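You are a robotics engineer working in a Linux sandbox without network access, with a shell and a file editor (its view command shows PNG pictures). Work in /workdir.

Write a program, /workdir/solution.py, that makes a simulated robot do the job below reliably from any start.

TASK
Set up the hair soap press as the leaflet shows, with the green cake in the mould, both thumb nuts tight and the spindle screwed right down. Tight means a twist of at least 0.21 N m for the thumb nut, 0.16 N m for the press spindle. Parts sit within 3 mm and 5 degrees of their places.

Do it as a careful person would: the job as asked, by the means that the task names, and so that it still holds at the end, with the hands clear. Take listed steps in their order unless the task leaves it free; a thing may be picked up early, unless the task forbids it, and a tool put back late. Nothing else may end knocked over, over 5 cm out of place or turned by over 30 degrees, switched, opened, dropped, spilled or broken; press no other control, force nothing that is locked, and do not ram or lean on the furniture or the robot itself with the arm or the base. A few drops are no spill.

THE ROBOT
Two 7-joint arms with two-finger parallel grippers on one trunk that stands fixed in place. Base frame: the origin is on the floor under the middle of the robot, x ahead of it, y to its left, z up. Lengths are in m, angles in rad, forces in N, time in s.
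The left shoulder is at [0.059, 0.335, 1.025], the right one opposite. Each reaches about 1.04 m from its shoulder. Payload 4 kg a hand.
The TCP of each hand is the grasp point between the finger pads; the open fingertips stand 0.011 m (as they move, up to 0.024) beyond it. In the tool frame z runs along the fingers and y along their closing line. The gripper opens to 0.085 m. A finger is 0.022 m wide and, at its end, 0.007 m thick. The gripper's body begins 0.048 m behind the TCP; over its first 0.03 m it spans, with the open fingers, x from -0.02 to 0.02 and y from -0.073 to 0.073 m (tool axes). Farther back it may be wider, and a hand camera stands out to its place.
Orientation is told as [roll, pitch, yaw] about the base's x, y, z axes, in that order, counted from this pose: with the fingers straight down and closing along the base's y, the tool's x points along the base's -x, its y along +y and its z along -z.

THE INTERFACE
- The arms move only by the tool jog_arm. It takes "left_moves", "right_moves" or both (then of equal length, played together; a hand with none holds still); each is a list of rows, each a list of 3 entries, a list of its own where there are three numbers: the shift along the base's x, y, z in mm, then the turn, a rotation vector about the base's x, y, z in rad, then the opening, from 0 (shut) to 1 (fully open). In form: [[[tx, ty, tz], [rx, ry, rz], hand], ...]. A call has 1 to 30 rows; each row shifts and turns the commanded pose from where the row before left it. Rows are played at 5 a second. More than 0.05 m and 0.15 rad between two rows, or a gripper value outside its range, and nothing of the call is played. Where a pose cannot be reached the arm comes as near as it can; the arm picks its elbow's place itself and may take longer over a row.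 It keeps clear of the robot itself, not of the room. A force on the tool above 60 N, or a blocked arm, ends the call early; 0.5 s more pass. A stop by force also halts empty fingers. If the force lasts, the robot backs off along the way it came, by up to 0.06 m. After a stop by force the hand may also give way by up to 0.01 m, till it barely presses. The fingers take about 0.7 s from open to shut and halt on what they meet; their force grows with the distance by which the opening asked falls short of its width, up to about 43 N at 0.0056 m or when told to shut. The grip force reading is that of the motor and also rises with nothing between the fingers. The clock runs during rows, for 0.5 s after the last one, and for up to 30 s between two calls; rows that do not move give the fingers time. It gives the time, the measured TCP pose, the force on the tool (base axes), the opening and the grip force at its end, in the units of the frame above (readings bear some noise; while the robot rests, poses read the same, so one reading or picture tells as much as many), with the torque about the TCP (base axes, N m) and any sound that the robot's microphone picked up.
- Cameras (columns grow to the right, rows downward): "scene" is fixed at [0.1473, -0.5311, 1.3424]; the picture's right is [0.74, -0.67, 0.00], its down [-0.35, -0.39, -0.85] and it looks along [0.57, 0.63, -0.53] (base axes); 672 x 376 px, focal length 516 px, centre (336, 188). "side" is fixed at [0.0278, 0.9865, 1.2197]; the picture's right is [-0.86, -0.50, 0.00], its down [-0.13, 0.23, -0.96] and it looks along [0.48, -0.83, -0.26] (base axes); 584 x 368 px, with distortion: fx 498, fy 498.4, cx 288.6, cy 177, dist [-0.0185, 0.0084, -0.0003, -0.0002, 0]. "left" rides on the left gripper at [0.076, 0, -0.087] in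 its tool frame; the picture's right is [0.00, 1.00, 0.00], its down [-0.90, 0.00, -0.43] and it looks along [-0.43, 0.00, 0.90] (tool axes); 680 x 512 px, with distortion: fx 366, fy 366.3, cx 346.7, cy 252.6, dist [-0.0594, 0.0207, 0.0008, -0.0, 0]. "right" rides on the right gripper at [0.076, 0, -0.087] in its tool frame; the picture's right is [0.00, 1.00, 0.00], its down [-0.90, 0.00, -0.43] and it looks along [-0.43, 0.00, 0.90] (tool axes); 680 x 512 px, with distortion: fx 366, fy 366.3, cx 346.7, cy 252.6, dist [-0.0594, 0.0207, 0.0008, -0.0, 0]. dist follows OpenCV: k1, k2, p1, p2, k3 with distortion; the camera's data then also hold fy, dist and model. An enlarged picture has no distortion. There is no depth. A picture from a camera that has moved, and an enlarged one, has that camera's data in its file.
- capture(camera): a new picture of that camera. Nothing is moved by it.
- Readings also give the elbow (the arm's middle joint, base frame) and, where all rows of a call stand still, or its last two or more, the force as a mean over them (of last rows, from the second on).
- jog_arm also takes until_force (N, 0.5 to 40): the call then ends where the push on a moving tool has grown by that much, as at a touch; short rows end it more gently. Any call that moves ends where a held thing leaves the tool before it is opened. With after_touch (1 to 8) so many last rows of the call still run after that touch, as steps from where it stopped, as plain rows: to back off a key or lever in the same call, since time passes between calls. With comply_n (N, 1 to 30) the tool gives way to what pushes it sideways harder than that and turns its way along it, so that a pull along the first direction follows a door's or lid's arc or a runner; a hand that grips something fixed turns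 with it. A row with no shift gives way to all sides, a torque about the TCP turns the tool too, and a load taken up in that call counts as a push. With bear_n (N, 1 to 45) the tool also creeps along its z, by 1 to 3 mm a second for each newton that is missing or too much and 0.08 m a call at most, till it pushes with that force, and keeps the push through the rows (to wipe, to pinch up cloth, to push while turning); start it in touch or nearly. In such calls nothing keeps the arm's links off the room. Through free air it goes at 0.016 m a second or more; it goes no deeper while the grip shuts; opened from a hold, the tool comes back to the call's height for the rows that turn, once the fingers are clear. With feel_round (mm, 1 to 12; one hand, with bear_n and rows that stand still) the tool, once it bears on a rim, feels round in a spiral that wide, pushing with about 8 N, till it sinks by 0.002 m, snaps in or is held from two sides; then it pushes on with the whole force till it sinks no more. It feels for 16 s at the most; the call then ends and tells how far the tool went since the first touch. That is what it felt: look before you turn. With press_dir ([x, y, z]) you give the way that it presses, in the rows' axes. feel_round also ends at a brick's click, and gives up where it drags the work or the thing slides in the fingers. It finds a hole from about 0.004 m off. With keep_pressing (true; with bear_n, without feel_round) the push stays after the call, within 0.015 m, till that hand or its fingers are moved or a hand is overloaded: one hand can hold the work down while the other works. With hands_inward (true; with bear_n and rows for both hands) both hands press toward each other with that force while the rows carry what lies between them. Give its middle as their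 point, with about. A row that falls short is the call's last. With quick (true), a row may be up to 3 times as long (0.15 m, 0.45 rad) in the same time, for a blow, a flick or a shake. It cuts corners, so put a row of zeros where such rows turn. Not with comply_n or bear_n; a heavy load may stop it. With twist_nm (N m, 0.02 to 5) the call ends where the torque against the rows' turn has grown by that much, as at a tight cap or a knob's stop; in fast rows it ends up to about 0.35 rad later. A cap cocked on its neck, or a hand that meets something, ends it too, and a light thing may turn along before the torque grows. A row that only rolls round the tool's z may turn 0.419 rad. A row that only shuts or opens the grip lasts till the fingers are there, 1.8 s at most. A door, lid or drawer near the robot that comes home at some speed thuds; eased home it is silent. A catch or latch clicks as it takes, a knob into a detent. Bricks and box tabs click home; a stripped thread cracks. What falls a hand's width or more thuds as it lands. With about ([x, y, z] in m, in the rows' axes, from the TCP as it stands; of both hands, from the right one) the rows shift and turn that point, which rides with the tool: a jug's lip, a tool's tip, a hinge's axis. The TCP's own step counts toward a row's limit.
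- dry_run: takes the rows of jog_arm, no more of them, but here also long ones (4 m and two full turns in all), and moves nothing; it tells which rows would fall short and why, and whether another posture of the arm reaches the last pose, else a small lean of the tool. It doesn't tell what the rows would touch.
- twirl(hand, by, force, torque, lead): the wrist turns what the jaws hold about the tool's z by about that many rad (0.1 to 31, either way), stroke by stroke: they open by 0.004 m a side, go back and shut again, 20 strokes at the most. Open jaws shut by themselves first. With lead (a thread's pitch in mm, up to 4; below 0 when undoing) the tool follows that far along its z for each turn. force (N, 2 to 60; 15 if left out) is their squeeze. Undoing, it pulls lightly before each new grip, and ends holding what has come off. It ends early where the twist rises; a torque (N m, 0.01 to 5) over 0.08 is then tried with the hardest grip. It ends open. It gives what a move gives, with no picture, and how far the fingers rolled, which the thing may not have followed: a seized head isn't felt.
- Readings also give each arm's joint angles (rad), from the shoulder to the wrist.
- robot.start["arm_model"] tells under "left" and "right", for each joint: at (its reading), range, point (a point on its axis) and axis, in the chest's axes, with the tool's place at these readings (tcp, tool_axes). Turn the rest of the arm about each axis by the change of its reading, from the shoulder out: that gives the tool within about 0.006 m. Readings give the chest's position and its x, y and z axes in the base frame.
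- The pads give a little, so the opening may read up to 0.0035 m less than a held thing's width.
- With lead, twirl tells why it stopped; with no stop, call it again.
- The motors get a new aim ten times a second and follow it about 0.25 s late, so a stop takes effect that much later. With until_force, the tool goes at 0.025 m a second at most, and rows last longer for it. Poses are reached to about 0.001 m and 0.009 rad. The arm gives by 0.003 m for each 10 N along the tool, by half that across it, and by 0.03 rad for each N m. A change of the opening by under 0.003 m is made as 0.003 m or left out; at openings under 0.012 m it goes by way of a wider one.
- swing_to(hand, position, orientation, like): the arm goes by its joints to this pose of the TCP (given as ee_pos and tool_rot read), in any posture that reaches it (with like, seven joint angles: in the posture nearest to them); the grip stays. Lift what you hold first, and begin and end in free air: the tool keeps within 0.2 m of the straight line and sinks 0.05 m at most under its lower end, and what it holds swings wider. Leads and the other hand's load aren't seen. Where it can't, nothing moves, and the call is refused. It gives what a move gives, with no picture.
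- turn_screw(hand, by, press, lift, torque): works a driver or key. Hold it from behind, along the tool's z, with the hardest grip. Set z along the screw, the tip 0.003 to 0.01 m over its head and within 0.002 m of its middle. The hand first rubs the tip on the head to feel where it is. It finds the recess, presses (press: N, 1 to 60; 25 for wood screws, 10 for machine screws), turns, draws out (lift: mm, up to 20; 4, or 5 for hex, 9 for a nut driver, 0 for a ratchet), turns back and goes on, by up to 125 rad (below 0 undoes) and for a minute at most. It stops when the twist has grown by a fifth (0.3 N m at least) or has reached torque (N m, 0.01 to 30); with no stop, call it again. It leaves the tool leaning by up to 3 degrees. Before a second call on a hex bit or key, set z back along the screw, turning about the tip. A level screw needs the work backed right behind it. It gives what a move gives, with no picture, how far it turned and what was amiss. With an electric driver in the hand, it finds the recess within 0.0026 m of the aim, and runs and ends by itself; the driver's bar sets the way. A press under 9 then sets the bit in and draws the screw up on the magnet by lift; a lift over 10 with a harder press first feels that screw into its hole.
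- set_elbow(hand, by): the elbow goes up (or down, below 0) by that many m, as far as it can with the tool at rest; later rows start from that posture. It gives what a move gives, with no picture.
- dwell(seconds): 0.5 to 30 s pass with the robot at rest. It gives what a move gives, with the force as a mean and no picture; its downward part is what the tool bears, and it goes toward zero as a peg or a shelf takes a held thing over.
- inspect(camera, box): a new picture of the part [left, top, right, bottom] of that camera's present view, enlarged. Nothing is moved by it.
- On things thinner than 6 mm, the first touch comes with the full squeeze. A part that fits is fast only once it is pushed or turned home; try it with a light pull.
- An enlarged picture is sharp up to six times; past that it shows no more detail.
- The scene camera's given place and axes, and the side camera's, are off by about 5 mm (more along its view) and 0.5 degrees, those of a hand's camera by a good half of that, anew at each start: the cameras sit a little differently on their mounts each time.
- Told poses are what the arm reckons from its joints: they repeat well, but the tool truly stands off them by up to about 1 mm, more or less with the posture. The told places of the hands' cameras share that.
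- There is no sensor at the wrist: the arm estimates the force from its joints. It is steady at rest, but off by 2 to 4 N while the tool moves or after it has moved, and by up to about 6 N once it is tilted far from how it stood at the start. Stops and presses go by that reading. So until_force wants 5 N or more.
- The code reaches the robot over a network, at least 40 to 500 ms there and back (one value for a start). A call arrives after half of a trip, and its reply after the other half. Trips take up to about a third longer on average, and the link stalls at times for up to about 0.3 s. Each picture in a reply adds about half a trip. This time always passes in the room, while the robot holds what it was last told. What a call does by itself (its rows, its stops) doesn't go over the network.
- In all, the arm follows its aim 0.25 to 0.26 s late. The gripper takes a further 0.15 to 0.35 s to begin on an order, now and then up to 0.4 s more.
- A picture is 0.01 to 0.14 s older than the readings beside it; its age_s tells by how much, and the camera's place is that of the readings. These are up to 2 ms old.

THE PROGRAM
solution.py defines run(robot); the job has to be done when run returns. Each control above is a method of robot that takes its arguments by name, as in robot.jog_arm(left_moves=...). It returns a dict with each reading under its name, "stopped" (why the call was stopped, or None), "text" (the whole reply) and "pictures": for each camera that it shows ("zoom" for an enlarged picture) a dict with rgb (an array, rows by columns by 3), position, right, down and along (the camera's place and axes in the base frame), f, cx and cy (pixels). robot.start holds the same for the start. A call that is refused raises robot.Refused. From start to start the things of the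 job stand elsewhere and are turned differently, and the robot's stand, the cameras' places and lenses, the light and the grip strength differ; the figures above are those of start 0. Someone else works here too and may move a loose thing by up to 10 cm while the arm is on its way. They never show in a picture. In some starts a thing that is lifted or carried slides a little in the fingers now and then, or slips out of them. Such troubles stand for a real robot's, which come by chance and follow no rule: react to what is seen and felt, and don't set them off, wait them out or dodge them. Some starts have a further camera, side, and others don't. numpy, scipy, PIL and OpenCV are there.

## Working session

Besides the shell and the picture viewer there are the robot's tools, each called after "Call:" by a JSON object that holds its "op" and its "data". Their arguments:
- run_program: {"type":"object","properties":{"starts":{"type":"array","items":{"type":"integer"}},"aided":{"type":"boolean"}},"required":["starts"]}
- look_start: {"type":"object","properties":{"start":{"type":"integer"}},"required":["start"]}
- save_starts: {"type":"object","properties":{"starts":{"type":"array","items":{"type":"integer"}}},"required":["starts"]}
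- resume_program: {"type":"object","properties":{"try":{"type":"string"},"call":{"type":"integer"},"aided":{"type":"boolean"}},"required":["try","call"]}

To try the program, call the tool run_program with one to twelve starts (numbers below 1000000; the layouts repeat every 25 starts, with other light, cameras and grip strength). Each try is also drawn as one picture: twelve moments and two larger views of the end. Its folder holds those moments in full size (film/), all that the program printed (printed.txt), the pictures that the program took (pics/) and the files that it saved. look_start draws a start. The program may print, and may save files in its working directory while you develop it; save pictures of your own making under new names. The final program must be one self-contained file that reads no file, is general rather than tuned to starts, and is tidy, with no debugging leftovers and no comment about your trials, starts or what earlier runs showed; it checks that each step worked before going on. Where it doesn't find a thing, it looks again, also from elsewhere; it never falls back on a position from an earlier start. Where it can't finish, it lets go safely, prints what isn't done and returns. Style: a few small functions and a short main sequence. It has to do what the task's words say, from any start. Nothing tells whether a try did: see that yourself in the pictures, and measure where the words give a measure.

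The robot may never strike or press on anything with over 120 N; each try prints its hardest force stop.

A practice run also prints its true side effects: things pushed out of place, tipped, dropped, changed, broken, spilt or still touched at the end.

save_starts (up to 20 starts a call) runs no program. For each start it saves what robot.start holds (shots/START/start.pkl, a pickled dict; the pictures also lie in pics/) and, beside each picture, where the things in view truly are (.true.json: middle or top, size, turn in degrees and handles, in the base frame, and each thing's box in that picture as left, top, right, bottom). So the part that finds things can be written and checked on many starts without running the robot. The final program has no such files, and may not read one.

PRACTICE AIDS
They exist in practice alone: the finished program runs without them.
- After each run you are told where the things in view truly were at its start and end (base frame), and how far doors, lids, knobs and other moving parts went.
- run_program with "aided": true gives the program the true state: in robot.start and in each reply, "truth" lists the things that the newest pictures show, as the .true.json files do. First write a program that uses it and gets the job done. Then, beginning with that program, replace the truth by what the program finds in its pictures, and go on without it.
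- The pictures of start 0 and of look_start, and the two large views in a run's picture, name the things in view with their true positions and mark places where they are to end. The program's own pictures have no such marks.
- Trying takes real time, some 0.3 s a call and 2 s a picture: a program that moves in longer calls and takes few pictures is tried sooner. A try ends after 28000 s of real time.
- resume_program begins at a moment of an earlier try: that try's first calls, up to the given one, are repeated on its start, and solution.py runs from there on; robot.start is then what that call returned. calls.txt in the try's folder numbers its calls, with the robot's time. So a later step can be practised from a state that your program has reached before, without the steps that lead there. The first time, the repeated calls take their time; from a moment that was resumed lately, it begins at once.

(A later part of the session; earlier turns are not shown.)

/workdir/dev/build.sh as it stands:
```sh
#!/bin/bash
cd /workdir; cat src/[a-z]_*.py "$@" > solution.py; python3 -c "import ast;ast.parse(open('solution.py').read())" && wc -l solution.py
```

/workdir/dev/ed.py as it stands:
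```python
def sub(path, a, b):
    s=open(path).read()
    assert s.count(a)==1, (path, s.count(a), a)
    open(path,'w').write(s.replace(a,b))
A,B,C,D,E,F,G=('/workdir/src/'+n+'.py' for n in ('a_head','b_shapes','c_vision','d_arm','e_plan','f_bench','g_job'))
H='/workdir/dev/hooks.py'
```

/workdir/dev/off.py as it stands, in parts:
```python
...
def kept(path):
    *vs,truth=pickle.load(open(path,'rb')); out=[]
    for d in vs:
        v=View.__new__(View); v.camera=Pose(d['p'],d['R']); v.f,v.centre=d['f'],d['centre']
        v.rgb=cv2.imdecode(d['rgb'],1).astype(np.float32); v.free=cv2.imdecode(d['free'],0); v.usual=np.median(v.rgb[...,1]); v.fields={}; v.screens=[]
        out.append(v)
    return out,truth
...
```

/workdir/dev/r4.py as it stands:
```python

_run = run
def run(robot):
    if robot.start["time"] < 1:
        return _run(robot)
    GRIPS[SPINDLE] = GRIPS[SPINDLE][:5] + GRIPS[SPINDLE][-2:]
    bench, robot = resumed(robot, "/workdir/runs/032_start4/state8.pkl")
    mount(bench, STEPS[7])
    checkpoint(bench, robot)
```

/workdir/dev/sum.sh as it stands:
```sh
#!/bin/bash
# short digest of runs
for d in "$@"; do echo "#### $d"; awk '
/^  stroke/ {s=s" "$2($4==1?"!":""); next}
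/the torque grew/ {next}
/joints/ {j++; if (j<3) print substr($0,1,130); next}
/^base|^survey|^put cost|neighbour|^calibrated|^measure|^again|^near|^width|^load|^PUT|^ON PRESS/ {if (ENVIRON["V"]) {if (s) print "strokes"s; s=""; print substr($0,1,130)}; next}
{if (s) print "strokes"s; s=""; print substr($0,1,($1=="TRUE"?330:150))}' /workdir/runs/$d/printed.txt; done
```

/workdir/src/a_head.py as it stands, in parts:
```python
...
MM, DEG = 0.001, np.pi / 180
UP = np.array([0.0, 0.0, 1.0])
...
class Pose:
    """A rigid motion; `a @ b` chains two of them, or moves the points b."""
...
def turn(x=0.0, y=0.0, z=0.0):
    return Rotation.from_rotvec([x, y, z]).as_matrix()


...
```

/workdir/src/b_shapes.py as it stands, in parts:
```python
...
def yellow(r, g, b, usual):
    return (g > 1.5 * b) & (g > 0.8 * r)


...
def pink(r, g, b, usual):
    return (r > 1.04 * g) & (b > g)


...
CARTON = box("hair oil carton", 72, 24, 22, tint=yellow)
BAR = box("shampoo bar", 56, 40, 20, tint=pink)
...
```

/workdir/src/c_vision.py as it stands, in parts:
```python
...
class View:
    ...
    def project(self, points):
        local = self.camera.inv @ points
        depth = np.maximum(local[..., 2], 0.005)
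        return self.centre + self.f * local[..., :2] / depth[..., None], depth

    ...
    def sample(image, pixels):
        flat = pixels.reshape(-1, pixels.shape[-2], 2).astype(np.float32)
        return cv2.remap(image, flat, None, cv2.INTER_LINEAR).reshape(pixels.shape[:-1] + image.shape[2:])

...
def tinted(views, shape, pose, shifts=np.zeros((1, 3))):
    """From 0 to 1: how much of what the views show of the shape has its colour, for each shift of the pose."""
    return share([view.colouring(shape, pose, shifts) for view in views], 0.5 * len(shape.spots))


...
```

View /tmp/a.png

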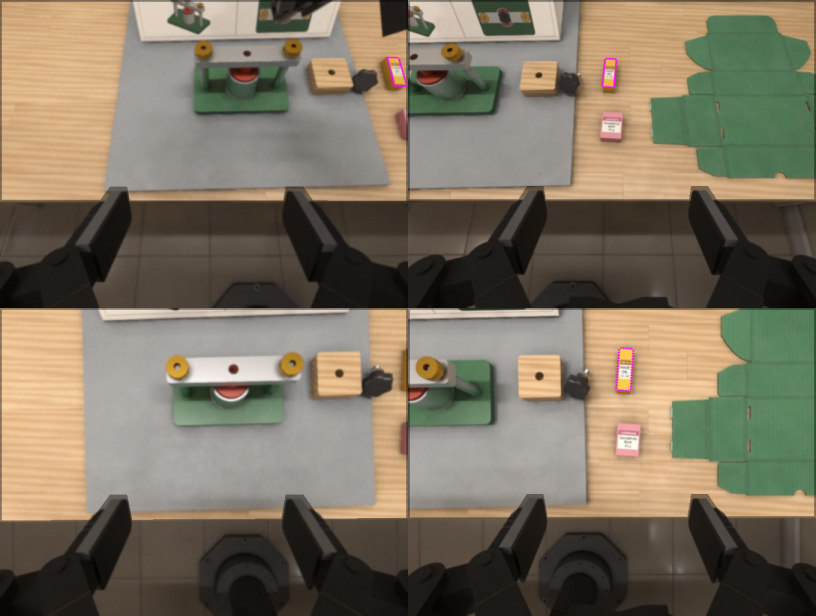

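```bash
cd /workdir/dev; cat > t26.py <<'EOF'
from off import *
for path in sorted(glob.glob('/workdir/runs/025_*/k000_survey.pkl')+glob.glob('/workdir/runs/03[0-5]_*/k00[0-2]_survey.pkl')):
    views,truth=kept(path); out=path[14:-15]
    for shape in (CARTON,BAR):
        if shape.name not in truth: continue
        t=truth[shape.name][0]; P=Pose(np.array(t['centre'])-UP*shape.height/2,turn(z=(t['yaw']+90)*DEG))
        v=views[3]; c=v.sample(v.rgb,v.project((P@shape.spots)[None])[0])[0]
        out+=' %s tint %.2f '%(shape.name[-4:],tinted(views,shape,P)[0])+(' '.join('%d,%d,%d'%tuple(k) for k in c[::3]))
    v=views[3]; out+=' table %d,%d,%d'%tuple(v.sample(v.rgb,v.project(np.array([[[0.54,-0.42,0.745]]]))[0])[0,0])
    print(out)
EOF
python3 t26.py
```

```text
025_start25/ rton tint 1.00 255,255,139 255,255,153  bar tint 1.00 254,240,254 255,240,254 table 255,255,201
025_start26/ rton tint 1.00 244,210,100 243,207,97  bar tint 1.00 238,172,194 237,171,193 table 219,188,156
025_start27/ rton tint 1.00 246,221,111 247,222,112  bar tint 1.00 242,181,191 242,180,191 table 231,195,150
025_start28/ rton tint 1.00 247,222,114 249,226,119  bar tint 1.00 246,188,203 246,186,202 table 234,202,159
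025_start29/ rton tint 1.00 255,255,146 254,254,144  bar tint 1.00 255,220,231 255,218,230 table 137,169,129
025_start30/ rton tint 1.00 216,197,91 216,196,91  bar tint 1.00 210,160,177 212,161,179 table 188,171,137
025_start31/ rton tint 1.00 251,209,97 250,207,97  bar tint 1.00 248,174,188 246,172,186 table 229,186,146
025_start32/ rton tint 1.00 252,253,142 254,254,145  bar tint 1.00 255,222,243 254,222,244 table 254,238,191
025_start34/ rton tint 1.00 254,228,109 254,228,109  bar tint 1.00 254,186,203 254,187,204 table 237,200,159
025_start35/ rton tint 1.00 255,223,101 254,220,98  bar tint 1.00 254,182,186 255,184,188 table 252,209,158
025_start36/ rton tint 1.00 250,218,106 253,223,114  bar tint 1.00 247,181,201 248,183,203 table 229,194,155
025_start37/ rton tint 1.00 253,243,136 254,243,135  bar tint 1.00 253,205,238 253,203,237 table 250,233,204
030_start0/ rton tint 1.00 199,186,91 202,192,100  bar tint 1.00 199,159,171 198,158,171 table 190,173,136
030_start1/ rton tint 1.00 254,241,129 254,242,131  bar tint 1.00 254,206,221 254,205,220 table 250,224,177
030_start3/ rton tint 1.00 230,199,98 231,201,102  bar tint 1.00 227,166,180 227,165,180 table 214,179,141
032_start3/ rton tint 1.00 230,199,99 231,202,102  bar tint 1.00 227,167,180 227,166,181 table 214,179,141
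032_start4/ rton tint 1.00 248,212,100 248,212,101  bar tint 1.00 242,171,175 245,174,180 table 100,133,96
032_start5/ rton tint 1.00 253,253,134 253,253,133  bar tint 1.00 255,214,231 255,214,230 table 253,224,176
034_start3/ rton tint 0.88 225,182,77 229,185,78  bar tint 1.00 219,150,164 220,151,165 table 202,165,130
035_start4/ rton tint 0.33 253,201,80 253,201,80  bar tint 1.00 239,161,165 245,166,171 table 106,129,93
```

```bash
cd /workdir/dev; cat > p3.py <<'EOF'
from ed import *
sub(B,'(g > 1.5 * b) & (g > 0.8 * r)','(g > 1.5 * b) & (g > 0.7 * r)')
sub(B,'(r > 1.04 * g) & (b > g)','(r > 1.04 * g) & (b > 0.94 * g)')
EOF
PYTHONPATH=. python3 p3.py; sed -i 's/032_start4/032_start5/' r4.py; cd ..; dev/build.sh dev/hooks.py dev/r4.py
```

```text
1266 solution.py
```

Call:
{"op": "resume_program", "data": {"try": "032_start5", "call": 559, "aided": true}}

```text
start 5: the program ran to its end; ended at 1703 s after 49 calls; force stops 0; side effects: none; picture: runs/036_start5/film.png
truly, at the start (base frame, m): press base middle [0.707, 0.088, 0.808], turned -88.0 degrees; flower die middle [0.567, 0.228, 0.763], turned -5.0 degrees; mould ring middle [0.706, 0.243, 0.776], turned -88.0 degrees; soap cake middle [0.558, 0.299, 0.765], turned -176.0 degrees; press piston middle [0.762, 0.348, 0.768], turned 39.0 degrees; press bridge middle [0.529, 0.033, 0.761], turned -96.0 degrees; thumb nut middle [0.667, -0.094, 0.761], turned 55.0 degrees; thumb nut middle [0.63, -0.153, 0.761], turned -20.0 degrees; press spindle middle [0.754, -0.161, 0.775], turned -46.0 degrees; shampoo bar middle [0.638, -0.24, 0.755], turned -94.0 degrees; work board middle [0.772, 0.09, 0.749], turned -88.0 degrees
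truly, at the end (base frame, m): press base middle [0.708, 0.088, 0.808], turned -88.0 degrees; flower die middle [0.708, 0.088, 0.772], turned -29.0 degrees; mould ring middle [0.709, 0.088, 0.793], turned -127.0 degrees; soap cake middle [0.706, 0.088, 0.792], turned 171.0 degrees; press piston middle [0.709, 0.088, 0.819], turned 19.0 degrees; press bridge middle [0.709, 0.088, 0.846], turned -88.0 degrees; thumb nut middle [0.705, 0.158, 0.86], turned 37.0 degrees; thumb nut middle [0.71, 0.018, 0.86], turned -17.0 degrees; press spindle middle [0.709, 0.088, 0.872], turned -115.0 degrees; work board middle [0.772, 0.09, 0.749], turned -88.0 degrees; parts stand middle [0.734, -0.091, 0.766], turned -88.0 degrees; leaflet middle [0.935, 0.097, 0.887], turned -88.0 degrees; shampoo bar middle [0.638, -0.24, 0.755], turned -94.0 degrees; hair oil carton middle [0.758, -0.235, 0.756], turned -94.0 degrees
truly, parts that move: green mailer left inner wall turns from 90 (shut) to 0 (open) degrees: 0 at the start, 0 to 0 on the way, 0 at the end; green mailer left front ear turns from 90 (shut) to 0 (open) degrees: -0 at the start, -0 to -0 on the way, -0 at the end; green mailer left wall top turns from 90 (shut) to 0 (open) degrees: 0 at the start, 0 to 0 on the way, 0 at the end; green mailer left outer wall turns from 90 (shut) to 0 (open) degrees: -0 at the start, -0 to -0 on the way, -0 at the end; green mailer front wall turns from 90 (shut) to 0 (open) degrees: 0 at the start, 0 to 0 on the way, 0 at the end; green mailer right front ear turns from 90 (shut) to 0 (open) degrees: -0 at the start, -0 to -0 on the way, -0 at the end; green mailer left back ear turns from 90 (shut) to 0 (open) degrees: 0 at the start, 0 to 0 on the way, 0 at the end
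[0.2 0.1 1.1] tilt 0 rel [0.5 0.  0.5] yaw 0.02
ON PRESS press spindle 0.08 [723  78 886] tilt 21.7 err [-29.7 239.5 111.4] tilt 90 rel [-18.6 -21.3 106.1] yaw -91.97
Trouble: the press spindle is not on the press.
survey press base 0.21 [709  88 807] tilt 0.0 err [ 0.6 -0.2 -0.7] tilt 0
survey parts stand 0.85 [734 -91 766] tilt 0.0 err [ 0.3  0.3 -0.1] tilt 0
survey press spindle 0.31 [ 754 -163  774] tilt 89.7 err [ 1.1 -0.6 -1.1] tilt 90
survey shampoo bar 0.78 [ 639 -240  754] tilt 0.0 err [ 1.   0.2 -0.9] tilt 0
survey hair oil carton 0.77 [ 758 -235  756] tilt 0.0 err [ 0.4 -0.1  0.3] tilt 0
measure press spindle 0.29 [ 754 -162  776] tilt 91.4 err [ 0.7 -0.   0.6] tilt 90
  neighbour parts stand 0.74 [734 -90 765] tilt 0.0 err [ 0.2  1.2 -0.8] tilt 0
plan press spindle cost 4.33 right grip 5 lean 90 [ 5.7  -8.09 28.44]
base press base 0.41 [708  88 808] tilt 0.0 err [-0.1  0.3 -0.4] tilt 0 rel [0.6 0.6 0.3] yaw -0.05
again 1.00 press spindle 0.26 [ 754 -162  776] tilt 91.4 err [0.5 0.3 0.6] tilt 90 rel [0.1 0.1 0.4] yaw 0.01
width 0.0161 tool error [0.04 0.18 0.52] grip 21.2
put cost 0.23 [ 79.36 -42.44 -59.9 ]
   [39 joints right] [-0.48  1.85 -1.62  1.8  -0.21 -0.24  0.48] elbow [0.414, -0.5301, 0.9151]
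load load 0.38 shift [-1.13 -0.04  1.41] tilt [-0.07 -0.   -0.  ] width 0.0161  TRUE [-1.13 -0.36  0.1 ] tilt 1 vs 0.1
put cost 0.25 [ 76.82 -47.03 -63.26]
   [41 joints right] [-0.41  1.84 -1.66  1.69 -0.19 -0.26  0.47] elbow [0.4291, -0.503, 0.9168]
   [42 joints right] [-0.41  1.96 -1.64  1.65 -0.11 -0.21  0.5 ] elbow [0.4129, -0.4979, 0.8701]
   [43 joints right] [-0.41  2.   -1.64  1.63 -0.08 -0.19  0.51] elbow [0.4091, -0.4959, 0.857]
PUT True [ 0.08  1.41 -0.33] [-0.2 -2.4  2.3]
   [44 joints right] [-0.41  2.   -1.64  1.64 -0.08 -0.19  0.51] elbow [0.4079, -0.496, 0.8571]
   [45 joints right] [-0.51  2.   -1.6   1.72 -0.08 -0.19  0.51] elbow [0.392, -0.527, 0.8559]
base press base 0.37 [708  88 808] tilt 0.0 err [0.2 0.3 0.2] tilt 0 rel [-0.  -0.2  0.6] yaw -0.09
ON PRESS press spindle 0.52 [709  88 872] tilt 0.0 err [-0.2  0.5  0.1] tilt 0 rel [ 0.1 -0.7 90.7] yaw -56.91
=== checkpoint 9 calls 49 time 1702.6 real 79 cpu 36
TRUE {'base': [[0.0, 0.0, 0.0, 0]], 'die': [[0.0, 0.0, -36.0, 0]], 'ring': [[1.0, 0.0, -15.0, 0]], 'cake': [[-2.0, 0.0, -16.0, 0]], 'piston': [[1.0, 0.0, 11.0, 0]], 'bridge': [[1.0, 0.0, 38.0, 0]], 'nut': [[-3.0, 70.0, 52.0, 0], [2.0, -70.0, 52.0, 0]], 'spindle': [[1.0, 0.0, 64.0, 0]], 'board': [[64.0, 2.0, -59.0, 0]]}
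```

```bash
cd /workdir; dev/build.sh dev/hooks.py
```

```text
1257 solution.py
```

Call:
{"op": "run_program", "data": {"starts": [2,6,7,9], "aided": true}}

```text
start 2: the program ran to its end; ended at 1784 s after 724 calls; force stops 0; side effects: none; picture: runs/037_start2/film.png
truly, at the start (base frame, m): press base middle [0.74, 0.011, 0.808], turned 78.0 degrees; flower die middle [0.567, 0.19, 0.763], turned 110.0 degrees; mould ring middle [0.549, 0.076, 0.776], turned -141.0 degrees; soap cake middle [0.649, 0.276, 0.765], turned 101.0 degrees; press piston middle [0.724, 0.179, 0.77], turned -68.0 degrees; press bridge middle [0.624, 0.03, 0.761], turned 85.0 degrees; thumb nut middle [0.575, -0.095, 0.761], turned -161.0 degrees; thumb nut middle [0.556, -0.171, 0.761], turned -5.0 degrees; press spindle middle [0.677, -0.194, 0.775], turned -175.0 degrees; shampoo bar middle [0.638, -0.29, 0.755], turned -94.0 degrees; parts stand middle [0.739, -0.145, 0.766], turned -92.0 degrees; hair oil carton middle [0.758, -0.285, 0.756], turned -94.0 degrees; green mailer left inner wall middle [0.658, -0.401, 0.746], turned to 0.0 degrees (shut 90.0, open 0.0); green mailer left wall top middle [0.658, -0.435, 0.746], turned to 0.0 degrees (shut 90.0, open 0.0); green mailer left front ear middle [0.572, -0.48, 0.746], turned to -0.0 degrees (shut 90.0, open 0.0); green mailer left outer wall middle [0.658, -0.47, 0.746], turned to -0.0 degrees (shut 90.0, open 0.0)
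truly, at the end (base frame, m): press base middle [0.74, 0.011, 0.808], turned 77.0 degrees; flower die middle [0.74, 0.011, 0.772], turned 114.0 degrees; mould ring middle [0.741, 0.01, 0.793], turned -145.0 degrees; soap cake middle [0.74, 0.011, 0.792], turned 78.0 degrees; press piston middle [0.74, 0.011, 0.819], turned -80.0 degrees; press bridge middle [0.741, 0.012, 0.846], turned 77.0 degrees; thumb nut middle [0.756, 0.079, 0.86], turned -162.0 degrees; thumb nut middle [0.725, -0.057, 0.86], turned -31.0 degrees; press spindle middle [0.741, 0.012, 0.864], turned 82.0 degrees; green mailer left front ear middle [0.572, -0.48, 0.746], turned to -0.0 degrees (shut 90.0, open 0.0); green mailer front wall middle [0.57, -0.6, 0.746], turned to 0.0 degrees (shut 90.0, open 0.0); green mailer left outer wall middle [0.658, -0.47, 0.746], turned to -0.0 degrees (shut 90.0, open 0.0); green mailer left wall top middle [0.658, -0.435, 0.746], turned to 0.0 degrees (shut 90.0, open 0.0); green mailer left inner wall middle [0.658, -0.401, 0.746], turned to 0.0 degrees (shut 90.0, open 0.0); green mailer middle [0.658, -0.6, 0.746], turned -90.0 degrees; green mailer left back ear middle [0.745, -0.48, 0.746], turned to 0.0 degrees (shut 90.0, open 0.0)
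truly, parts that move: green mailer left inner wall turns from 90 (shut) to 0 (open) degrees: 0 at the start, 0 to 0 on the way, 0 at the end; green mailer left wall top turns from 90 (shut) to 0 (open) degrees: 0 at the start, 0 to 0 on the way, 0 at the end; green mailer left front ear turns from 90 (shut) to 0 (open) degrees: -0 at the start, -0 to -0 on the way, -0 at the end; green mailer left outer wall turns from 90 (shut) to 0 (open) degrees: -0 at the start, -0 to -0 on the way, -0 at the end; green mailer front wall turns from 90 (shut) to 0 (open) degrees: 0 at the start, 0 to 0 on the way, 0 at the end; green mailer right front ear turns from 90 (shut) to 0 (open) degrees: -0 at the start, -0 to -0 on the way, -0 at the end; green mailer left back ear turns from 90 (shut) to 0 (open) degrees: 0 at the start, 0 to 0 on the way, 0 at the end
6
ON PRESS press spindle 0.62 [741  12 868] tilt 0.0 err [ 0.4 -0.3  0.6] tilt 0 rel [ 1.1 -0.1 85.5] yaw -73.13
strokes left lean 24 [ 24.72 -75.28]
base press base 0.42 [741  11 809] tilt 0.0 err [ 1.2 -0.4  0.8] tilt 0 rel [-0.  -0.2 -0.1] yaw -0.09
ON PRESS press spindle 0.64 [741  12 868] tilt 0.0 err [ 0.4 -0.4  0.6] tilt 0 rel [ 1.   0.1 85.6] yaw -72.82
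  stroke 100 stop 0 at 0.36 z 4.6 [-2. -3.  0.]
   [stop 679] stopped in row 10 (left hand): the torque grew by the amount asked; the commanded pose is now the measured one
  stroke 63 stop 1 at 0.36 z 4.1 [-2.  -2.5  1.1]
   [stop 683] stopped in row 14 (left hand): the torque grew by the amount asked; the commanded pose is now the measured one
  stroke 100 stop 1 at 0.36 z 3.8 [-4.4 -2.   0.6]
  stroke 100 stop 0 at 0.36 z 3.3 [-4.8 -6.1  0.6]
   [stop 691] stopped in row 6 (left hand): the torque grew by the amount asked; the commanded pose is now the measured one
  stroke 40 stop 1 at 0.36 z 2.9 [-1.8 -1.   0.5]
   [stop 695] stopped in row 12 (left hand): the torque grew by the amount asked; the commanded pose is now the measured one
  stroke 77 stop 1 at 0.36 z 2.7 [-4.1 -1.6  0.7]
   [stop 699] stopped in row 7 (left hand): the torque grew by the amount asked; the commanded pose is now the measured one
  stroke 47 stop 1 at 0.36 z 2.3 [-2.6 -1.8  0.7]
  stroke 50 stop 0 at 0.16 z 2.1 [-1.8 -1.5  0.1]
   [stop 707] stopped in row 5 (left hand): the torque grew by the amount asked; the commanded pose is now the measured one
  stroke 22 stop 1 at 0.16 z 1.8 [-0.3 -0.1  2.6]
   [stop 711] stopped in row 5 (left hand): the torque grew by the amount asked; the commanded pose is now the measured one
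  stroke 27 stop 1 at 0.16 z 1.7 [ 0.2 -0.4  1.8]
   [stop 715] stopped in row 7 (left hand): the torque grew by the amount asked; the commanded pose is now the measured one
  stroke 47 stop 1 at 0.16 z 1.6 [-2.6 -1.7  1.6]
base press base 0.40 [741  11 809] tilt 0.0 err [ 1.3 -0.3  1. ] tilt 0 rel [ 0.1 -0.1  0.2] yaw 0.13
ON PRESS press spindle 0.56 [741  12 865] tilt 0.0 err [0.2 0.1 1.1] tilt 0 rel [ 1.3  0.4 82.9] yaw -85.46
=== checkpoint 9 calls 724 time 1784.1 real 1112 cpu 127
TRUE {'base': [[0.0, 0.0, 0.0, 0]], 'die': [[0.0, 0.0, -36.0, 0]], 'ring': [[1.0, -1.0, -15.0, 0]], 'cake': [[0.0, 0.0, -16.0, 0]], 'piston': [[0.0, 0.0, 11.0, 0]], 'bridge': [[1.0, 1.0, 38.0, 0]], 'nut': [[16.0, 68.0, 52.0, 0], [-15.0, -68.0, 52.0, 0]], 'spindle': [[1.0, 1.0, 56.0, 0]], 'board': [[49.0, 22.0, -59.0, 0]]}

start 6: the program ran to its end; ended at 622 s after 216 calls; force stops 0; side effects: none; picture: runs/037_start6/film.png
truly, at the start (base frame, m): press base middle [0.708, -0.027, 0.808], turned -90.0 degrees; flower die middle [0.571, 0.17, 0.763], turned -38.0 degrees; mould ring middle [0.712, 0.128, 0.776], turned -90.0 degrees; soap cake middle [0.647, 0.188, 0.765], turned -90.0 degrees; press piston middle [0.718, 0.215, 0.77], turned -143.0 degrees; press bridge middle [0.551, -0.018, 0.761], turned 89.0 degrees; thumb nut middle [0.589, -0.138, 0.761], turned -174.0 degrees; thumb nut middle [0.546, -0.263, 0.761], turned 68.0 degrees; press spindle middle [0.665, -0.197, 0.768], turned -31.0 degrees; shampoo bar middle [0.638, -0.34, 0.755], turned -94.0 degrees; parts stand middle [0.728, -0.207, 0.766], turned -90.0 degrees; work board middle [0.773, -0.027, 0.749], turned -90.0 degrees; green mailer left inner wall middle [0.658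, -0.451, 0.746], turned to 0.0 degrees (shut 90.0, open 0.0); hair oil carton middle [0.758, -0.335, 0.756], turned -94.0 degrees; green mailer left front ear middle [0.572, -0.53, 0.746], turned to -0.0 degrees (shut 90.0, open 0.0); green mailer left wall top middle [0.658, -0.485, 0.746], turned to 0.0 degrees (shut 90.0, open 0.0)
truly, at the end (base frame, m): press base middle [0.708, -0.027, 0.808], turned -90.0 degrees; flower die middle [0.705, -0.026, 0.775], turned 172.0 degrees; mould ring middle [0.712, 0.128, 0.776], turned -90.0 degrees; soap cake middle [0.647, 0.188, 0.765], turned -90.0 degrees; press piston middle [0.718, 0.215, 0.77], turned -143.0 degrees; press bridge middle [0.551, -0.018, 0.761], turned 89.0 degrees; thumb nut middle [0.589, -0.138, 0.761], turned -174.0 degrees; thumb nut middle [0.546, -0.263, 0.761], turned 68.0 degrees; press spindle middle [0.665, -0.197, 0.768], turned -31.0 degrees; green mailer left front ear middle [0.572, -0.53, 0.746], turned to -0.0 degrees (shut 90.0, open 0.0); green mailer left wall top middle [0.658, -0.485, 0.746], turned to 0.0 degrees (shut 90.0, open 0.0); green mailer left outer wall middle [0.658, -0.52, 0.746], turned to -0.0 degrees (shut 90.0, open 0.0); green mailer left inner wall middle [0.658, -0.451, 0.746], turned to 0.0 degrees (shut 90.0, open 0.0); green mailer front wall middle [0.571, -0.65, 0.746], turned to 0.0 degrees (shut 90.0, open 0.0); shampoo bar middle [0.638, -0.34, 0.755], turned -94.0 degrees; green mailer middle [0.658, -0.65, 0.746], turned -90.0 degrees
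truly, parts that move: green mailer left inner wall turns from 90 (shut) to 0 (open) degrees: 0 at the start, 0 to 0 on the way, 0 at the end; green mailer left front ear turns from 90 (shut) to 0 (open) degrees: -0 at the start, -0 to -0 on the way, -0 at the end; green mailer left wall top turns from 90 (shut) to 0 (open) degrees: 0 at the start, 0 to 0 on the way, 0 at the end; green mailer left outer wall turns from 90 (shut) to 0 (open) degrees: -0 at the start, -0 to -0 on the way, -0 at the end; green mailer front wall turns from 90 (shut) to 0 (open) degrees: 0 at the start, 0 to 0 on the way, 0 at the end
w -0.10
ON PRESS flower die 0.76 [705 -25 776] tilt 0.0 err [0.  0.9 1.1] tilt 6 rel [ 1.4  2.6 13.3] yaw -0.44
survey press base 0.57 [707 -27 808] tilt 0.0 err [-0.5  0.2  0.2] tilt 0
survey press bridge 0.87 [551 -17 760] tilt 0.0 err [-0.1  0.8 -0.8] tilt 0
survey flower die 0.74 [705 -26 775] tilt 0.0 err [-0.3  0.2  0.5] tilt 6
survey press piston 0.71 [719 215 769] tilt 0.0 err [ 1.2 -0.1 -1.3] tilt 0
survey soap cake 0.79 [648 188 764] tilt 0.0 err [ 0.6 -0.2 -1.1] tilt 0
survey mould ring 0.70 [713 128 776] tilt 0.0 err [ 0.9 -0.1 -0.5] tilt 0
survey thumb nut 0.81 [ 589 -138  761] tilt 0.0 err [-0.2 -0.  -0.2] tilt 0
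survey thumb nut 0.72 [ 547 -261  761] tilt 10.6 err [1.2 2.4 0.2] tilt 0
survey parts stand 0.85 [ 727 -206  767] tilt 0.0 err [-0.6  0.6  0.7] tilt 0
survey press spindle 0.42 [ 665 -196  767] tilt 65.0 err [ 0.   1.  -0.6] tilt 66
survey shampoo bar 0.78 [ 638 -339  754] tilt 0.0 err [ 0.5  0.7 -0.9] tilt 0
survey hair oil carton 0.73 [ 758 -334  756] tilt 0.0 err [ 0.1  1.3 -0.3] tilt 0
measure flower die 0.66 [705 -25 775] tilt 0.0 err [-0.4  0.6  0.1] tilt 6
Trouble: no grip reaches both the flower die and its place.
base press base 0.53 [707 -26 808] tilt 0.0 err [-0.5  0.7 -0.2] tilt 0 rel [ 0.5 -0.  -0.4] yaw 0.08
ON PRESS flower die 0.64 [705 -25 775] tilt 0.0 err [-0.3  0.6 -0.1] tilt 6 rel [ 0.9  2.8 12. ] yaw -0.09
survey press base 0.61 [708 -27 808] tilt 0.0 err [-0.3  0.4 -0.3] tilt 0
survey press bridge 0.87 [551 -17 760] tilt 0.0 err [-0.1  0.5 -1. ] tilt 0
survey flower die 0.75 [705 -26 775] tilt 0.0 err [ 0.   0.5 -0.3] tilt 6
survey press piston 0.68 [718 215 770] tilt 0.0 err [ 0.5 -0.  -0.1] tilt 0
survey soap cake 0.60 [648 188 762] tilt 0.0 err [ 0.6  0.1 -2.9] tilt 0
survey mould ring 0.67 [713 128 773] tilt 0.0 err [ 0.5 -0.3 -3. ] tilt 0
survey thumb nut 0.78 [ 589 -138  760] tilt 0.0 err [-0.1  0.1 -0.9] tilt 0
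survey thumb nut 0.69 [ 545 -264  759] tilt 15.2 err [-1.  -1.1 -2.3] tilt 0
survey parts stand 0.80 [ 728 -207  766] tilt 0.0 err [-0.1  0.4  0.1] tilt 0
survey press spindle 0.48 [ 665 -196  768] tilt 65.8 err [0.1 1.3 0.2] tilt 66
survey shampoo bar 0.78 [ 639 -340  752] tilt 0.0 err [ 1.2  0.2 -2.6] tilt 0
survey hair oil carton 0.71 [ 759 -334  754] tilt 0.0 err [ 0.8  0.7 -1.7] tilt 0
Stopped: the flower die is not in its place. Not done: flower die, mould ring, soap cake, press piston, press bridge, thumb nut, thumb nut, press spindle.
=== checkpoint 1 calls 216 time 622.0 real 518 cpu 278

start 7: the program ran to its end; ended at 2165 s after 779 calls; force stops 0; side effects: none; picture: runs/037_start7/film.png
truly, at the start (base frame, m): press base middle [0.702, 0.025, 0.808], turned -91.0 degrees; flower die middle [0.546, 0.174, 0.763], turned -43.0 degrees; mould ring middle [0.71, 0.18, 0.776], turned -91.0 degrees; soap cake middle [0.63, 0.252, 0.765], turned 11.0 degrees; press piston middle [0.759, 0.268, 0.77], turned 28.0 degrees; press bridge middle [0.577, 0.028, 0.761], turned -91.0 degrees; thumb nut middle [0.615, -0.113, 0.761], turned -91.0 degrees; thumb nut middle [0.536, -0.134, 0.761], turned -14.0 degrees; press spindle middle [0.657, -0.135, 0.775], turned 86.0 degrees; shampoo bar middle [0.638, -0.29, 0.755], turned -94.0 degrees; parts stand middle [0.719, -0.155, 0.766], turned -91.0 degrees
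truly, at the end (base frame, m): press base middle [0.702, 0.026, 0.808], turned -91.0 degrees; flower die middle [0.703, 0.025, 0.772], turned -70.0 degrees; mould ring middle [0.703, 0.025, 0.793], turned -115.0 degrees; soap cake middle [0.702, 0.026, 0.792], turned 4.0 degrees; press piston middle [0.703, 0.025, 0.819], turned 0.0 degrees; press bridge middle [0.703, 0.026, 0.846], turned -92.0 degrees; thumb nut middle [0.704, 0.096, 0.86], turned -92.0 degrees; thumb nut middle [0.701, -0.044, 0.86], turned -34.0 degrees; press spindle middle [0.703, 0.026, 0.862], turned 137.0 degrees; green mailer left front ear middle [0.572, -0.48, 0.746], turned to -0.0 degrees (shut 90.0, open 0.0); green mailer front wall middle [0.57, -0.6, 0.746], turned to 0.0 degrees (shut 90.0, open 0.0); green mailer left outer wall middle [0.658, -0.47, 0.746], turned to -0.0 degrees (shut 90.0, open 0.0); green mailer left wall top middle [0.658, -0.435, 0.746], turned to 0.0 degrees (shut 90.0, open 0.0); green mailer left inner wall middle [0.658, -0.401, 0.746], turned to 0.0 degrees (shut 90.0, open 0.0); green mailer middle [0.658, -0.6, 0.746], turned -90.0 degrees; green mailer right front ear middle [0.572, -0.72, 0.746], turned to -0.0 degrees (shut 90.0, open 0.0)
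truly, parts that move: green mailer left inner wall turns from 90 (shut) to 0 (open) degrees: 0 at the start, 0 to 0 on the way, 0 at the end; green mailer left front ear turns from 90 (shut) to 0 (open) degrees: -0 at the start, -0 to -0 on the way, -0 at the end; green mailer left wall top turns from 90 (shut) to 0 (open) degrees: 0 at the start, 0 to 0 on the way, 0 at the end; green mailer left outer wall turns from 90 (shut) to 0 (open) degrees: -0 at the start, -0 to -0 on the way, -0 at the end; green mailer front wall turns from 90 (shut) to 0 (open) degrees: 0 at the start, 0 to 0 on the way, 0 at the end; green mailer right front ear turns from 90 (shut) to 0 (open) degrees: -0 at the start, -0 to -0 on the way, -0 at the end
 -0.5 -2.9]
  stroke 120 stop 0 at 0.36 z 4.5 [-0.6 -1.2 -1.7]
  stroke 120 stop 0 at 0.36 z 3.9 [ 0.5  0.2 -2.7]
  stroke 120 stop 0 at 0.36 z 3.4 [-1.1 -1.5 -2.2]
  stroke 120 stop 0 at 0.36 z 2.8 [-2.   0.1 -1. ]
  stroke 120 stop 0 at 0.36 z 2.2 [ 2.3 -1.6 -1.7]
  stroke 120 stop 0 at 0.36 z 1.6 [ 3.2 -3.  -0.5]
  stroke 120 stop 0 at 0.36 z 1.0 [-0.9 -0.3 -0.6]
   [stop 730] stopped in row 11 (left hand): the torque grew by the amount asked; the commanded pose is now the measured one
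  stroke 72 stop 1 at 0.36 z 0.4 [ 0.3 -1.7 -1.8]
  stroke 120 stop 0 at 0.36 z 0.1 [-2.6 -0.1 -3.6]
  stroke 120 stop 0 at 0.36 z 0.0 [ 2.3 -2.4 -2.1]
  stroke 120 stop 0 at 0.36 z 0.0 [ 2.  -1.6 -0.9]
   [stop 746] stopped in row 7 (left hand): the torque grew by the amount asked; the commanded pose is now the measured one
  stroke 47 stop 1 at 0.36 z 0.0 [1.6 0.5 0.2]
   [stop 750] stopped in row 3 (left hand): the torque grew by the amount asked; the commanded pose is now the measured one
  stroke 8 stop 1 at 0.36 z 0.0 [-0.6 -0.6 -0.2]
   [stop 754] stopped in row 3 (left hand): the torque grew by the amount asked; the commanded pose is now the measured one
  stroke 8 stop 1 at 0.36 z 0.0 [-0.8 -0.4 -1.3]
   [stop 758] stopped in row 2 (left hand): the torque grew by the amount asked; the commanded pose is now the measured one
  stroke 1 stop 1 at 0.16 z 0.0 [ 0.1  1.2 -1.2]
   [stop 762] stopped in row 2 (left hand): the torque grew by the amount asked; the commanded pose is now the measured one
  stroke 1 stop 1 at 0.16 z 0.0 [-0.7 -1.3 -1.7]
   [stop 766] stopped in row 2 (left hand): the torque grew by the amount asked; the commanded pose is now the measured one
  stroke 2 stop 1 at 0.16 z 0.0 [-1.3  0.6 -1.4]
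   [stop 770] stopped in row 2 (left hand): the torque grew by the amount asked; the commanded pose is now the measured one
  stroke 2 stop 1 at 0.16 z 0.0 [-1.1  1.3 -2. ]
base press base 0.43 [703  25 809] tilt 0.0 err [ 0.8 -0.7  0.7] tilt 0 rel [-0.4 -0.1  0.2] yaw 0.04
ON PRESS press spindle 0.70 [704  25 861] tilt 0.0 err [ 0.7 -0.6 -0.6] tilt 0 rel [ 0.1 -0.9 79.6] yaw -41.85
=== checkpoint 9 calls 779 time 2164.8 real 1316 cpu 130
TRUE {'base': [[0.0, 0.0, 0.0, 0]], 'die': [[1.0, -1.0, -36.0, 0]], 'ring': [[1.0, -1.0, -15.0, 0]], 'cake': [[0.0, 0.0, -16.0, 0]], 'piston': [[1.0, -1.0, 11.0, 0]], 'bridge': [[1.0, 0.0, 38.0, 0]], 'nut': [[2.0, 70.0, 52.0, 0], [-1.0, -70.0, 52.0, 0]], 'spindle': [[1.0, 0.0, 54.0, 0]], 'board': [[65.0, -2.0, -59.0, 0]]}

start 9: the program ran to its end; ended at 1373 s after 574 calls; force stops 0; side effects: none; picture: runs/037_start9/film.png
truly, at the start (base frame, m): press base middle [0.73, 0.088, 0.808], turned -87.0 degrees; flower die middle [0.61, 0.181, 0.763], turned 171.0 degrees; mould ring middle [0.581, 0.282, 0.773], turned 60.0 degrees; soap cake middle [0.687, 0.284, 0.761], turned 141.0 degrees; press piston middle [0.769, 0.287, 0.766], turned -26.0 degrees; press bridge middle [0.593, 0.019, 0.761], turned -90.0 degrees; thumb nut middle [0.655, -0.104, 0.761], turned 116.0 degrees; thumb nut middle [0.592, -0.136, 0.761], turned 101.0 degrees; press spindle middle [0.812, -0.199, 0.775], turned 53.0 degrees; shampoo bar middle [0.638, -0.29, 0.755], turned -94.0 degrees
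truly, at the end (base frame, m): press base middle [0.73, 0.087, 0.808], turned -87.0 degrees; flower die middle [0.731, 0.086, 0.772], turned 148.0 degrees; mould ring middle [0.731, 0.087, 0.793], turned 30.0 degrees; soap cake middle [0.73, 0.088, 0.792], turned 122.0 degrees; press piston middle [0.731, 0.086, 0.819], turned -44.0 degrees; press bridge middle [0.73, 0.088, 0.846], turned -88.0 degrees; thumb nut middle [0.727, 0.157, 0.86], turned 117.0 degrees; thumb nut middle [0.733, 0.017, 0.86], turned 87.0 degrees; press spindle middle [0.73, 0.088, 0.862], turned -152.0 degrees; green mailer left front ear middle [0.571, -0.48, 0.746], turned to -0.0 degrees (shut 90.0, open 0.0); green mailer front wall middle [0.57, -0.6, 0.746], turned to 0.0 degrees (shut 90.0, open 0.0); green mailer left outer wall middle [0.658, -0.47, 0.746], turned to -0.0 degrees (shut 90.0, open 0.0); green mailer left wall top middle [0.658, -0.435, 0.746], turned to 0.0 degrees (shut 90.0, open 0.0); green mailer left inner wall middle [0.658, -0.401, 0.746], turned to 0.0 degrees (shut 90.0, open 0.0); green mailer middle [0.658, -0.6, 0.746], turned -90.0 degrees; green mailer right front ear middle [0.571, -0.72, 0.746], turned to -0.0 degrees (shut 90.0, open 0.0)
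truly, parts that move: green mailer left inner wall turns from 90 (shut) to 0 (open) degrees: 0 at the start, 0 to 0 on the way, 0 at the end; green mailer left front ear turns from 90 (shut) to 0 (open) degrees: -0 at the start, -0 to -0 on the way, -0 at the end; green mailer left wall top turns from 90 (shut) to 0 (open) degrees: 0 at the start, 0 to 0 on the way, 0 at the end; green mailer left outer wall turns from 90 (shut) to 0 (open) degrees: -0 at the start, -0 to -0 on the way, -0 at the end; green mailer front wall turns from 90 (shut) to 0 (open) degrees: 0 at the start, 0 to 0 on the way, 0 at the end; green mailer right front ear turns from 90 (shut) to 0 (open) degrees: -0 at the start, -0 to -0 on the way, -0 at the end; green mailer left back ear turns from 90 (shut) to 0 (open) degrees: 0 at the start, 0 to 0 on the way, 0 at the end
-2.5 -1.7 -1.6]
  stroke 120 stop 0 at 0.36 z 6.7 [-2.  -0.1 -1.5]
  stroke 120 stop 0 at 0.36 z 6.1 [-1.8 -0.4 -0.7]
  stroke 120 stop 0 at 0.36 z 5.5 [ 0.6  0.5 -1.5]
  stroke 120 stop 0 at 0.36 z 4.9 [-3.8  1.3 -0.8]
  stroke 120 stop 0 at 0.36 z 4.3 [-3.4 -2.  -0.3]
  stroke 120 stop 0 at 0.36 z 3.7 [ 0.1 -0.5 -0.8]
  stroke 120 stop 0 at 0.36 z 3.2 [-0.3  0.5 -0.6]
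  stroke 120 stop 0 at 0.36 z 2.6 [-3.1  2.5 -2.3]
  stroke 120 stop 0 at 0.36 z 2.0 [-1.5  0.3 -0.7]
  stroke 120 stop 0 at 0.36 z 1.4 [ 0.7 -0.8  0.6]
  stroke 120 stop 0 at 0.36 z 0.8 [-1.1 -0.3  0.2]
  stroke 120 stop 0 at 0.36 z 0.2 [-1.1 -3.3 -0.1]
  stroke 120 stop 0 at 0.36 z 0.0 [-0.8 -1.7 -0.5]
  stroke 120 stop 0 at 0.36 z 0.0 [-2.3 -1.8 -2.1]
   [stop 541] stopped in row 2 (left hand): the torque grew by the amount asked; the commanded pose is now the measured one
  stroke 1 stop 1 at 0.36 z 0.0 [-1.9  1.5 -1.7]
   [stop 545] stopped in row 3 (left hand): the torque grew by the amount asked; the commanded pose is now the measured one
  stroke 5 stop 1 at 0.36 z 0.0 [-0.6  1.4 -1.9]
   [stop 549] stopped in row 3 (left hand): the torque grew by the amount asked; the commanded pose is now the measured one
  stroke 6 stop 1 at 0.36 z 0.0 [ 0.2 -0.6 -1.5]
   [stop 553] stopped in row 2 (left hand): the torque grew by the amount asked; the commanded pose is now the measured one
  stroke 0 stop 1 at 0.16 z 0.0 [-1.8  1.2 -0.5]
   [stop 557] stopped in row 2 (left hand): the torque grew by the amount asked; the commanded pose is now the measured one
  stroke 1 stop 1 at 0.16 z 0.0 [ 0.1  0.2 -1.1]
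   [stop 561] stopped in row 2 (left hand): the torque grew by the amount asked; the commanded pose is now the measured one
  stroke -0 stop 1 at 0.16 z 0.0 [-3.   2.5 -0.8]
   [stop 565] stopped in row 2 (left hand): the torque grew by the amount asked; the commanded pose is now the measured one
  stroke 1 stop 1 at 0.16 z 0.0 [-1.2  1.1  1.3]
base press base 0.45 [730  86 810] tilt 0.0 err [-0.  -0.9  2.3] tilt 0 rel [-0.  -0.4  1.3] yaw -0.30
ON PRESS press spindle 0.69 [730  87 863] tilt 0.0 err [ 0.3 -1.4  0.9] tilt 0 rel [ 0.5 -0.3 79.4] yaw -94.23
=== checkpoint 9 calls 574 time 1372.7 real 838 cpu 103
TRUE {'base': [[0.0, 0.0, 0.0, 0]], 'die': [[1.0, -1.0, -36.0, 0]], 'ring': [[1.0, 0.0, -15.0, 0]], 'cake': [[0.0, 1.0, -16.0, 0]], 'piston': [[1.0, -1.0, 11.0, 0]], 'bridge': [[0.0, 1.0, 38.0, 0]], 'nut': [[-3.0, 70.0, 52.0, 0], [3.0, -70.0, 52.0, 0]], 'spindle': [[0.0, 1.0, 54.0, 0]]}
```

```bash
cd /workdir; V=1 dev/sum.sh 037_start6 | grep -v '^survey' | head -50; dev/sum.sh 037_start2
```

```text
#### 037_start6
calibrated left 0.7946741104125977
calibrated right 0.8138618488311767
=== checkpoint 1 calls 20 time 36.3 real 94 cpu 42
measure flower die 0.71 [572 169 762] tilt 0.0 err [ 0.7 -0.5 -0.5] tilt 0
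plan flower die cost 0.25 right grip 1 lean 12 [ 8.43 -8.54  0.23]
measure flower die 0.58 [571 170 763] tilt 0.0 err [-0.2  0.3 -0.1] tilt 0
plan flower die cost 0.26 right grip 1 lean 12 [ 9.05 -7.88  4.49]
base press base 0.68 [707 -26 808] tilt 0.0 err [-0.6  0.7 -0. ] tilt 0 rel [ 0.4 -0.  -0.3] yaw -0.09
again 0.00 flower die 0.04 [572 170 763] tilt 0.0 err [-68.1  61.2  -0.1] tilt 0 rel [ 0.1  1.  -0. ] yaw 0.03
Trouble: the flower die has been moved.
base press base 0.67 [707 -27 808] tilt 0.0 err [-0.6  0.4 -0.5] tilt 0 rel [-0.3  0.  -0.4] yaw -0.10
ON PRESS flower die 0.18 [705 -27 776] tilt 0.0 err [  65.4 -135.6   13.2] tilt 0 rel [ 0.   2.  13.5] yaw -0.74
Trouble: the flower die is not on the press.
measure flower die 0.73 [641 109 764] tilt 0.0 err [ 0.7 -0.   0.6] tilt 0
  neighbour mould ring 0.76 [713 128 776] tilt 0.0 err [ 0.6 -0.4  0. ] tilt 0
plan flower die cost 0.47 left grip 1 lean 12 [ -4.91 -10.95  -2.84]
base press base 0.59 [708 -27 807] tilt 0.0 err [-0.  -0.4 -1. ] tilt 0 rel [-0.7 -0.4 -0.9] yaw -0.20
again 1.00 flower die 0.67 [641 109 764] tilt 0.0 err [ 0.6 -0.5  0.6] tilt 0 rel [ 0.3  0.3 -0. ] yaw -0.92
width 0.0485 tool error [-0.25 -0.63  1.15] grip 21.7
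put cost 0.32 [ -7.72  -9.19 -10.81]
   [stop 78] stopped in row 6 (left hand): the held thing left the tool; the commanded pose is now the measured one
   [78 jog_arm] heard: thud
Trouble: the left arm was stopped on its way.
base press base 0.57 [708 -28 808] tilt 0.0 err [ 0.1 -0.9 -0. ] tilt 0 rel [-0.5 -0.1  1. ] yaw 0.04
ON PRESS flower die 0.31 [708 -25 778] tilt 14.5 err [115.9 -57.7   8.4] tilt 16 rel [ 1.3  1.4 15.7] yaw 5.73
Trouble: the flower die is not on the press.
measure flower die 0.63 [592  33 770] tilt 15.8 err [ 0.3 -0.4  0.4] tilt 16
  neighbour press bridge 0.85 [551 -17 760] tilt 0.0 err [-0.2  0.6 -0.7] tilt 0
plan flower die cost 0.76 right grip 3 lean 36 [ 20.98 -13.95  -0.66]
measure flower die 0.65 [592  33 770] tilt 15.0 err [-0.3  0.3  0.4] tilt 16
  neighbour press bridge 0.87 [550 -17 761] tilt 0.0 err [-0.5  1.1 -0.3] tilt 0
plan flower die cost 0.76 right grip 3 lean 36 [ 22.13 -13.22   3.22]
base press base 0.68 [708 -26 808] tilt 0.0 err [-0.5  0.6 -0.4] tilt 0 rel [ 0.2  0.2 -0.3] yaw -0.02
again 1.00 flower die 0.67 [592  33 770] tilt 15.0 err [-0.4  0.3  0.4] tilt 16 rel [ 0.   0.1 -0. ] yaw -1.46
width 0.0488 tool error [ 0.77 -0.25  0.83] grip 21.6
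put cost 0.04 [  0.12 -36.   -25.35]
load load 0.64 shift [ 0.02 -0.06  0.33] tilt [ 0.07 -0.1   0.05] width 0.0488  TRUE [0.63 0.99 0.06] tilt 1 vs 0.1
near press base 0.82 [708 -27 808] tilt 0.0 err [-0.4  0.5 -0.4] tilt 0 rel [-0.2 -0.1  0. ] yaw 0.00
put cost 0.04 [  0.05 -36.1  -25.3 ]
   [stop 127] stopped in row 8 (right hand): the held thing left the tool; the commanded pose is now the measured one
   [127 jog_arm] heard: thud
Trouble: the right arm was stopped on its way.
base press base 0.66 [707 -26 807] tilt 0.0 err [-0.7  0.6 -0.5] tilt 0 rel [ 0.2  0.3 -0.2] yaw -0.00
ON PRESS flower die 0.74 [705 -25 775] tilt 0.0 err [-0.1  1.2  0.5] tilt 6 rel [ 1.6  2.4 12.9] yaw -0.90
measure flower die 0.68 [705 -25 774] tilt 0.0 err [-0.4  0.9 -1. ] tilt 6
Trouble: no grip reaches both the flower die and its place.
base press base 0.52 [707 -26 808] tilt 0.0 err [-0.6  1.  -0.3] tilt 0 rel [0.3 0.4 0.3] yaw -0.19
ON PRESS flower die 0.59 [705 -26 777] tilt 0.0 err [-0.1  0.5  1.6] tilt 6 rel [ 0.5  2.5 13.8] yaw 1.16
measure flower die 0.65 [705 -25 775] tilt 0.0 err [-0.3  0.7  0.4] tilt 6
#### 037_start2
=== checkpoint 1 calls 20 time 38.4 real 96 cpu 42
plan flower die cost 0.73 left grip 3 lean 36 [-10.16 -34.54  -0.43]
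=== checkpoint 2 calls 48 time 127.1 real 131 cpu 48
plan mould ring cost 0.51 right grip 2 lean 24 [ 15.85 -18.02   1.38]
plan mould ring cost 0.51 right grip 2 lean 24 [ 15.84 -18.03   1.3 ]
=== checkpoint 3 calls 80 time 198.8 real 170 cpu 57
plan soap cake cost 0.48 left grip 2 lean 24 [ -2.1  -23.91   0.65]
=== checkpoint 4 calls 108 time 258.2 real 198 cpu 61
plan press piston cost 0.48 left grip 2 lean 24 [ -4.75 -23.53   1.71]
=== checkpoint 5 calls 130 time 303.4 real 222 cpu 66
TRUE {'base': [[0.0, 0.0, 0.0, 0]], 'die': [[0.0, -1.0, -36.0, 0]], 'ring': [[0.0, -1.0, -15.0, 0]], 'cake': [[-1.0, 0.0, -16.0, 0]], 'piston': [[0.0, -1.0, 11.0, 0]], 'board': [[49.0, 22.0, -59.0, 0]]}
plan press bridge cost 1.06 right grip 3 lean 36 [35.87 -3.11 52.72]
plan press bridge cost 1.28 right grip 3 lean 36 [35.86 -3.2  52.56]
=== checkpoint 6 calls 162 time 371.8 real 259 cpu 71
plan thumb nut cost 0.43 left grip 1 lean 12 [-7.73 -9.18 -0.45]
plan thumb nut cost 0.43 left grip 1 lean 12 [-8.   -8.94 -2.19]
=== checkpoint 7t calls 194 time 442.5 real 297 cpu 82
strokes left lean 24 [ 39.89 -80.11]
strokes 120 51! 90! 66! 45! 50 50 50
strokes left lean 24 [ 39.91 -80.09]
strokes 120 86! 120 120 120! 120 103! 80! 120 116! 120 101! 120 120 86! 53! 120 52! 55! 35! 10! 12! 50 50
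=== checkpoint 7 calls 346 time 820.4 real 526 cpu 87
plan thumb nut cost 0.24 right grip 1 lean 12 [  4.08 -11.29   1.58]
=== checkpoint 8t calls 376 time 884.8 real 563 cpu 96
strokes right lean 12 [ 82.6 -37.4]
strokes 120 120 120 120 120 120 120 120 120 120 120 120 120 120 120 120 120 120 32! 120 53! 120 12! 10! 120 120 13! 120 120 120 120 14! 120 120 18! 10! 1! 1! 11!
=== checkpoint 8 calls 544 time 1340.9 real 856 cpu 100
plan press spindle cost 3.36 right grip 35 lean 90 [35.88  3.12 -7.04]
=== checkpoint 9t calls 565 time 1391.4 real 888 cpu 107
TRUE {'base': [[0.0, 0.0, 0.0, 0]], 'die': [[0.0, -1.0, -36.0, 0]], 'ring': [[1.0, -1.0, -15.0, 0]], 'cake': [[0.0, 0.0, -16.0, 0]], 'piston': [[0.0, -1.0, 11.0, 0]], 'bridge': [[1.0, 1.0, 38.0, 0]], 'nut': [[16.0, 68.0, 52.0, 0], [-15.0, -69.0, 52.0, 0]], 'spindle': [[1.0, 1.0, 64.0, 0]], 'board': [[49.0, 22.0, -59.0, 0]]}
strokes left lean 24 [ 24.7 -75.3]
strokes 100 59! 92! 89! 50 29! 35! 50
strokes left lean 24 [ 24.74 -75.26]
strokes 83! 100 100 95! 81! 74! 49! 50 50 17!
strokes left lean 24 [ 24.72 -75.28]
strokes 100 63! 100! 100 40! 77! 47! 50 22! 27! 47!
=== checkpoint 9 calls 724 time 1784.1 real 1112 cpu 127
TRUE {'base': [[0.0, 0.0, 0.0, 0]], 'die': [[0.0, 0.0, -36.0, 0]], 'ring': [[1.0, -1.0, -15.0, 0]], 'cake': [[0.0, 0.0, -16.0, 0]], 'piston': [[0.0, 0.0, 11.0, 0]], 'bridge': [[1.0, 1.0, 38.0, 0]], 'nut': [[16.0, 68.0, 52.0, 0], [-15.0, -68.0, 52.0, 0]], 'spindle': [[1.0, 1.0, 56.0, 0]], 'board': [[49.0, 22.0, -59.0, 0]]}
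```

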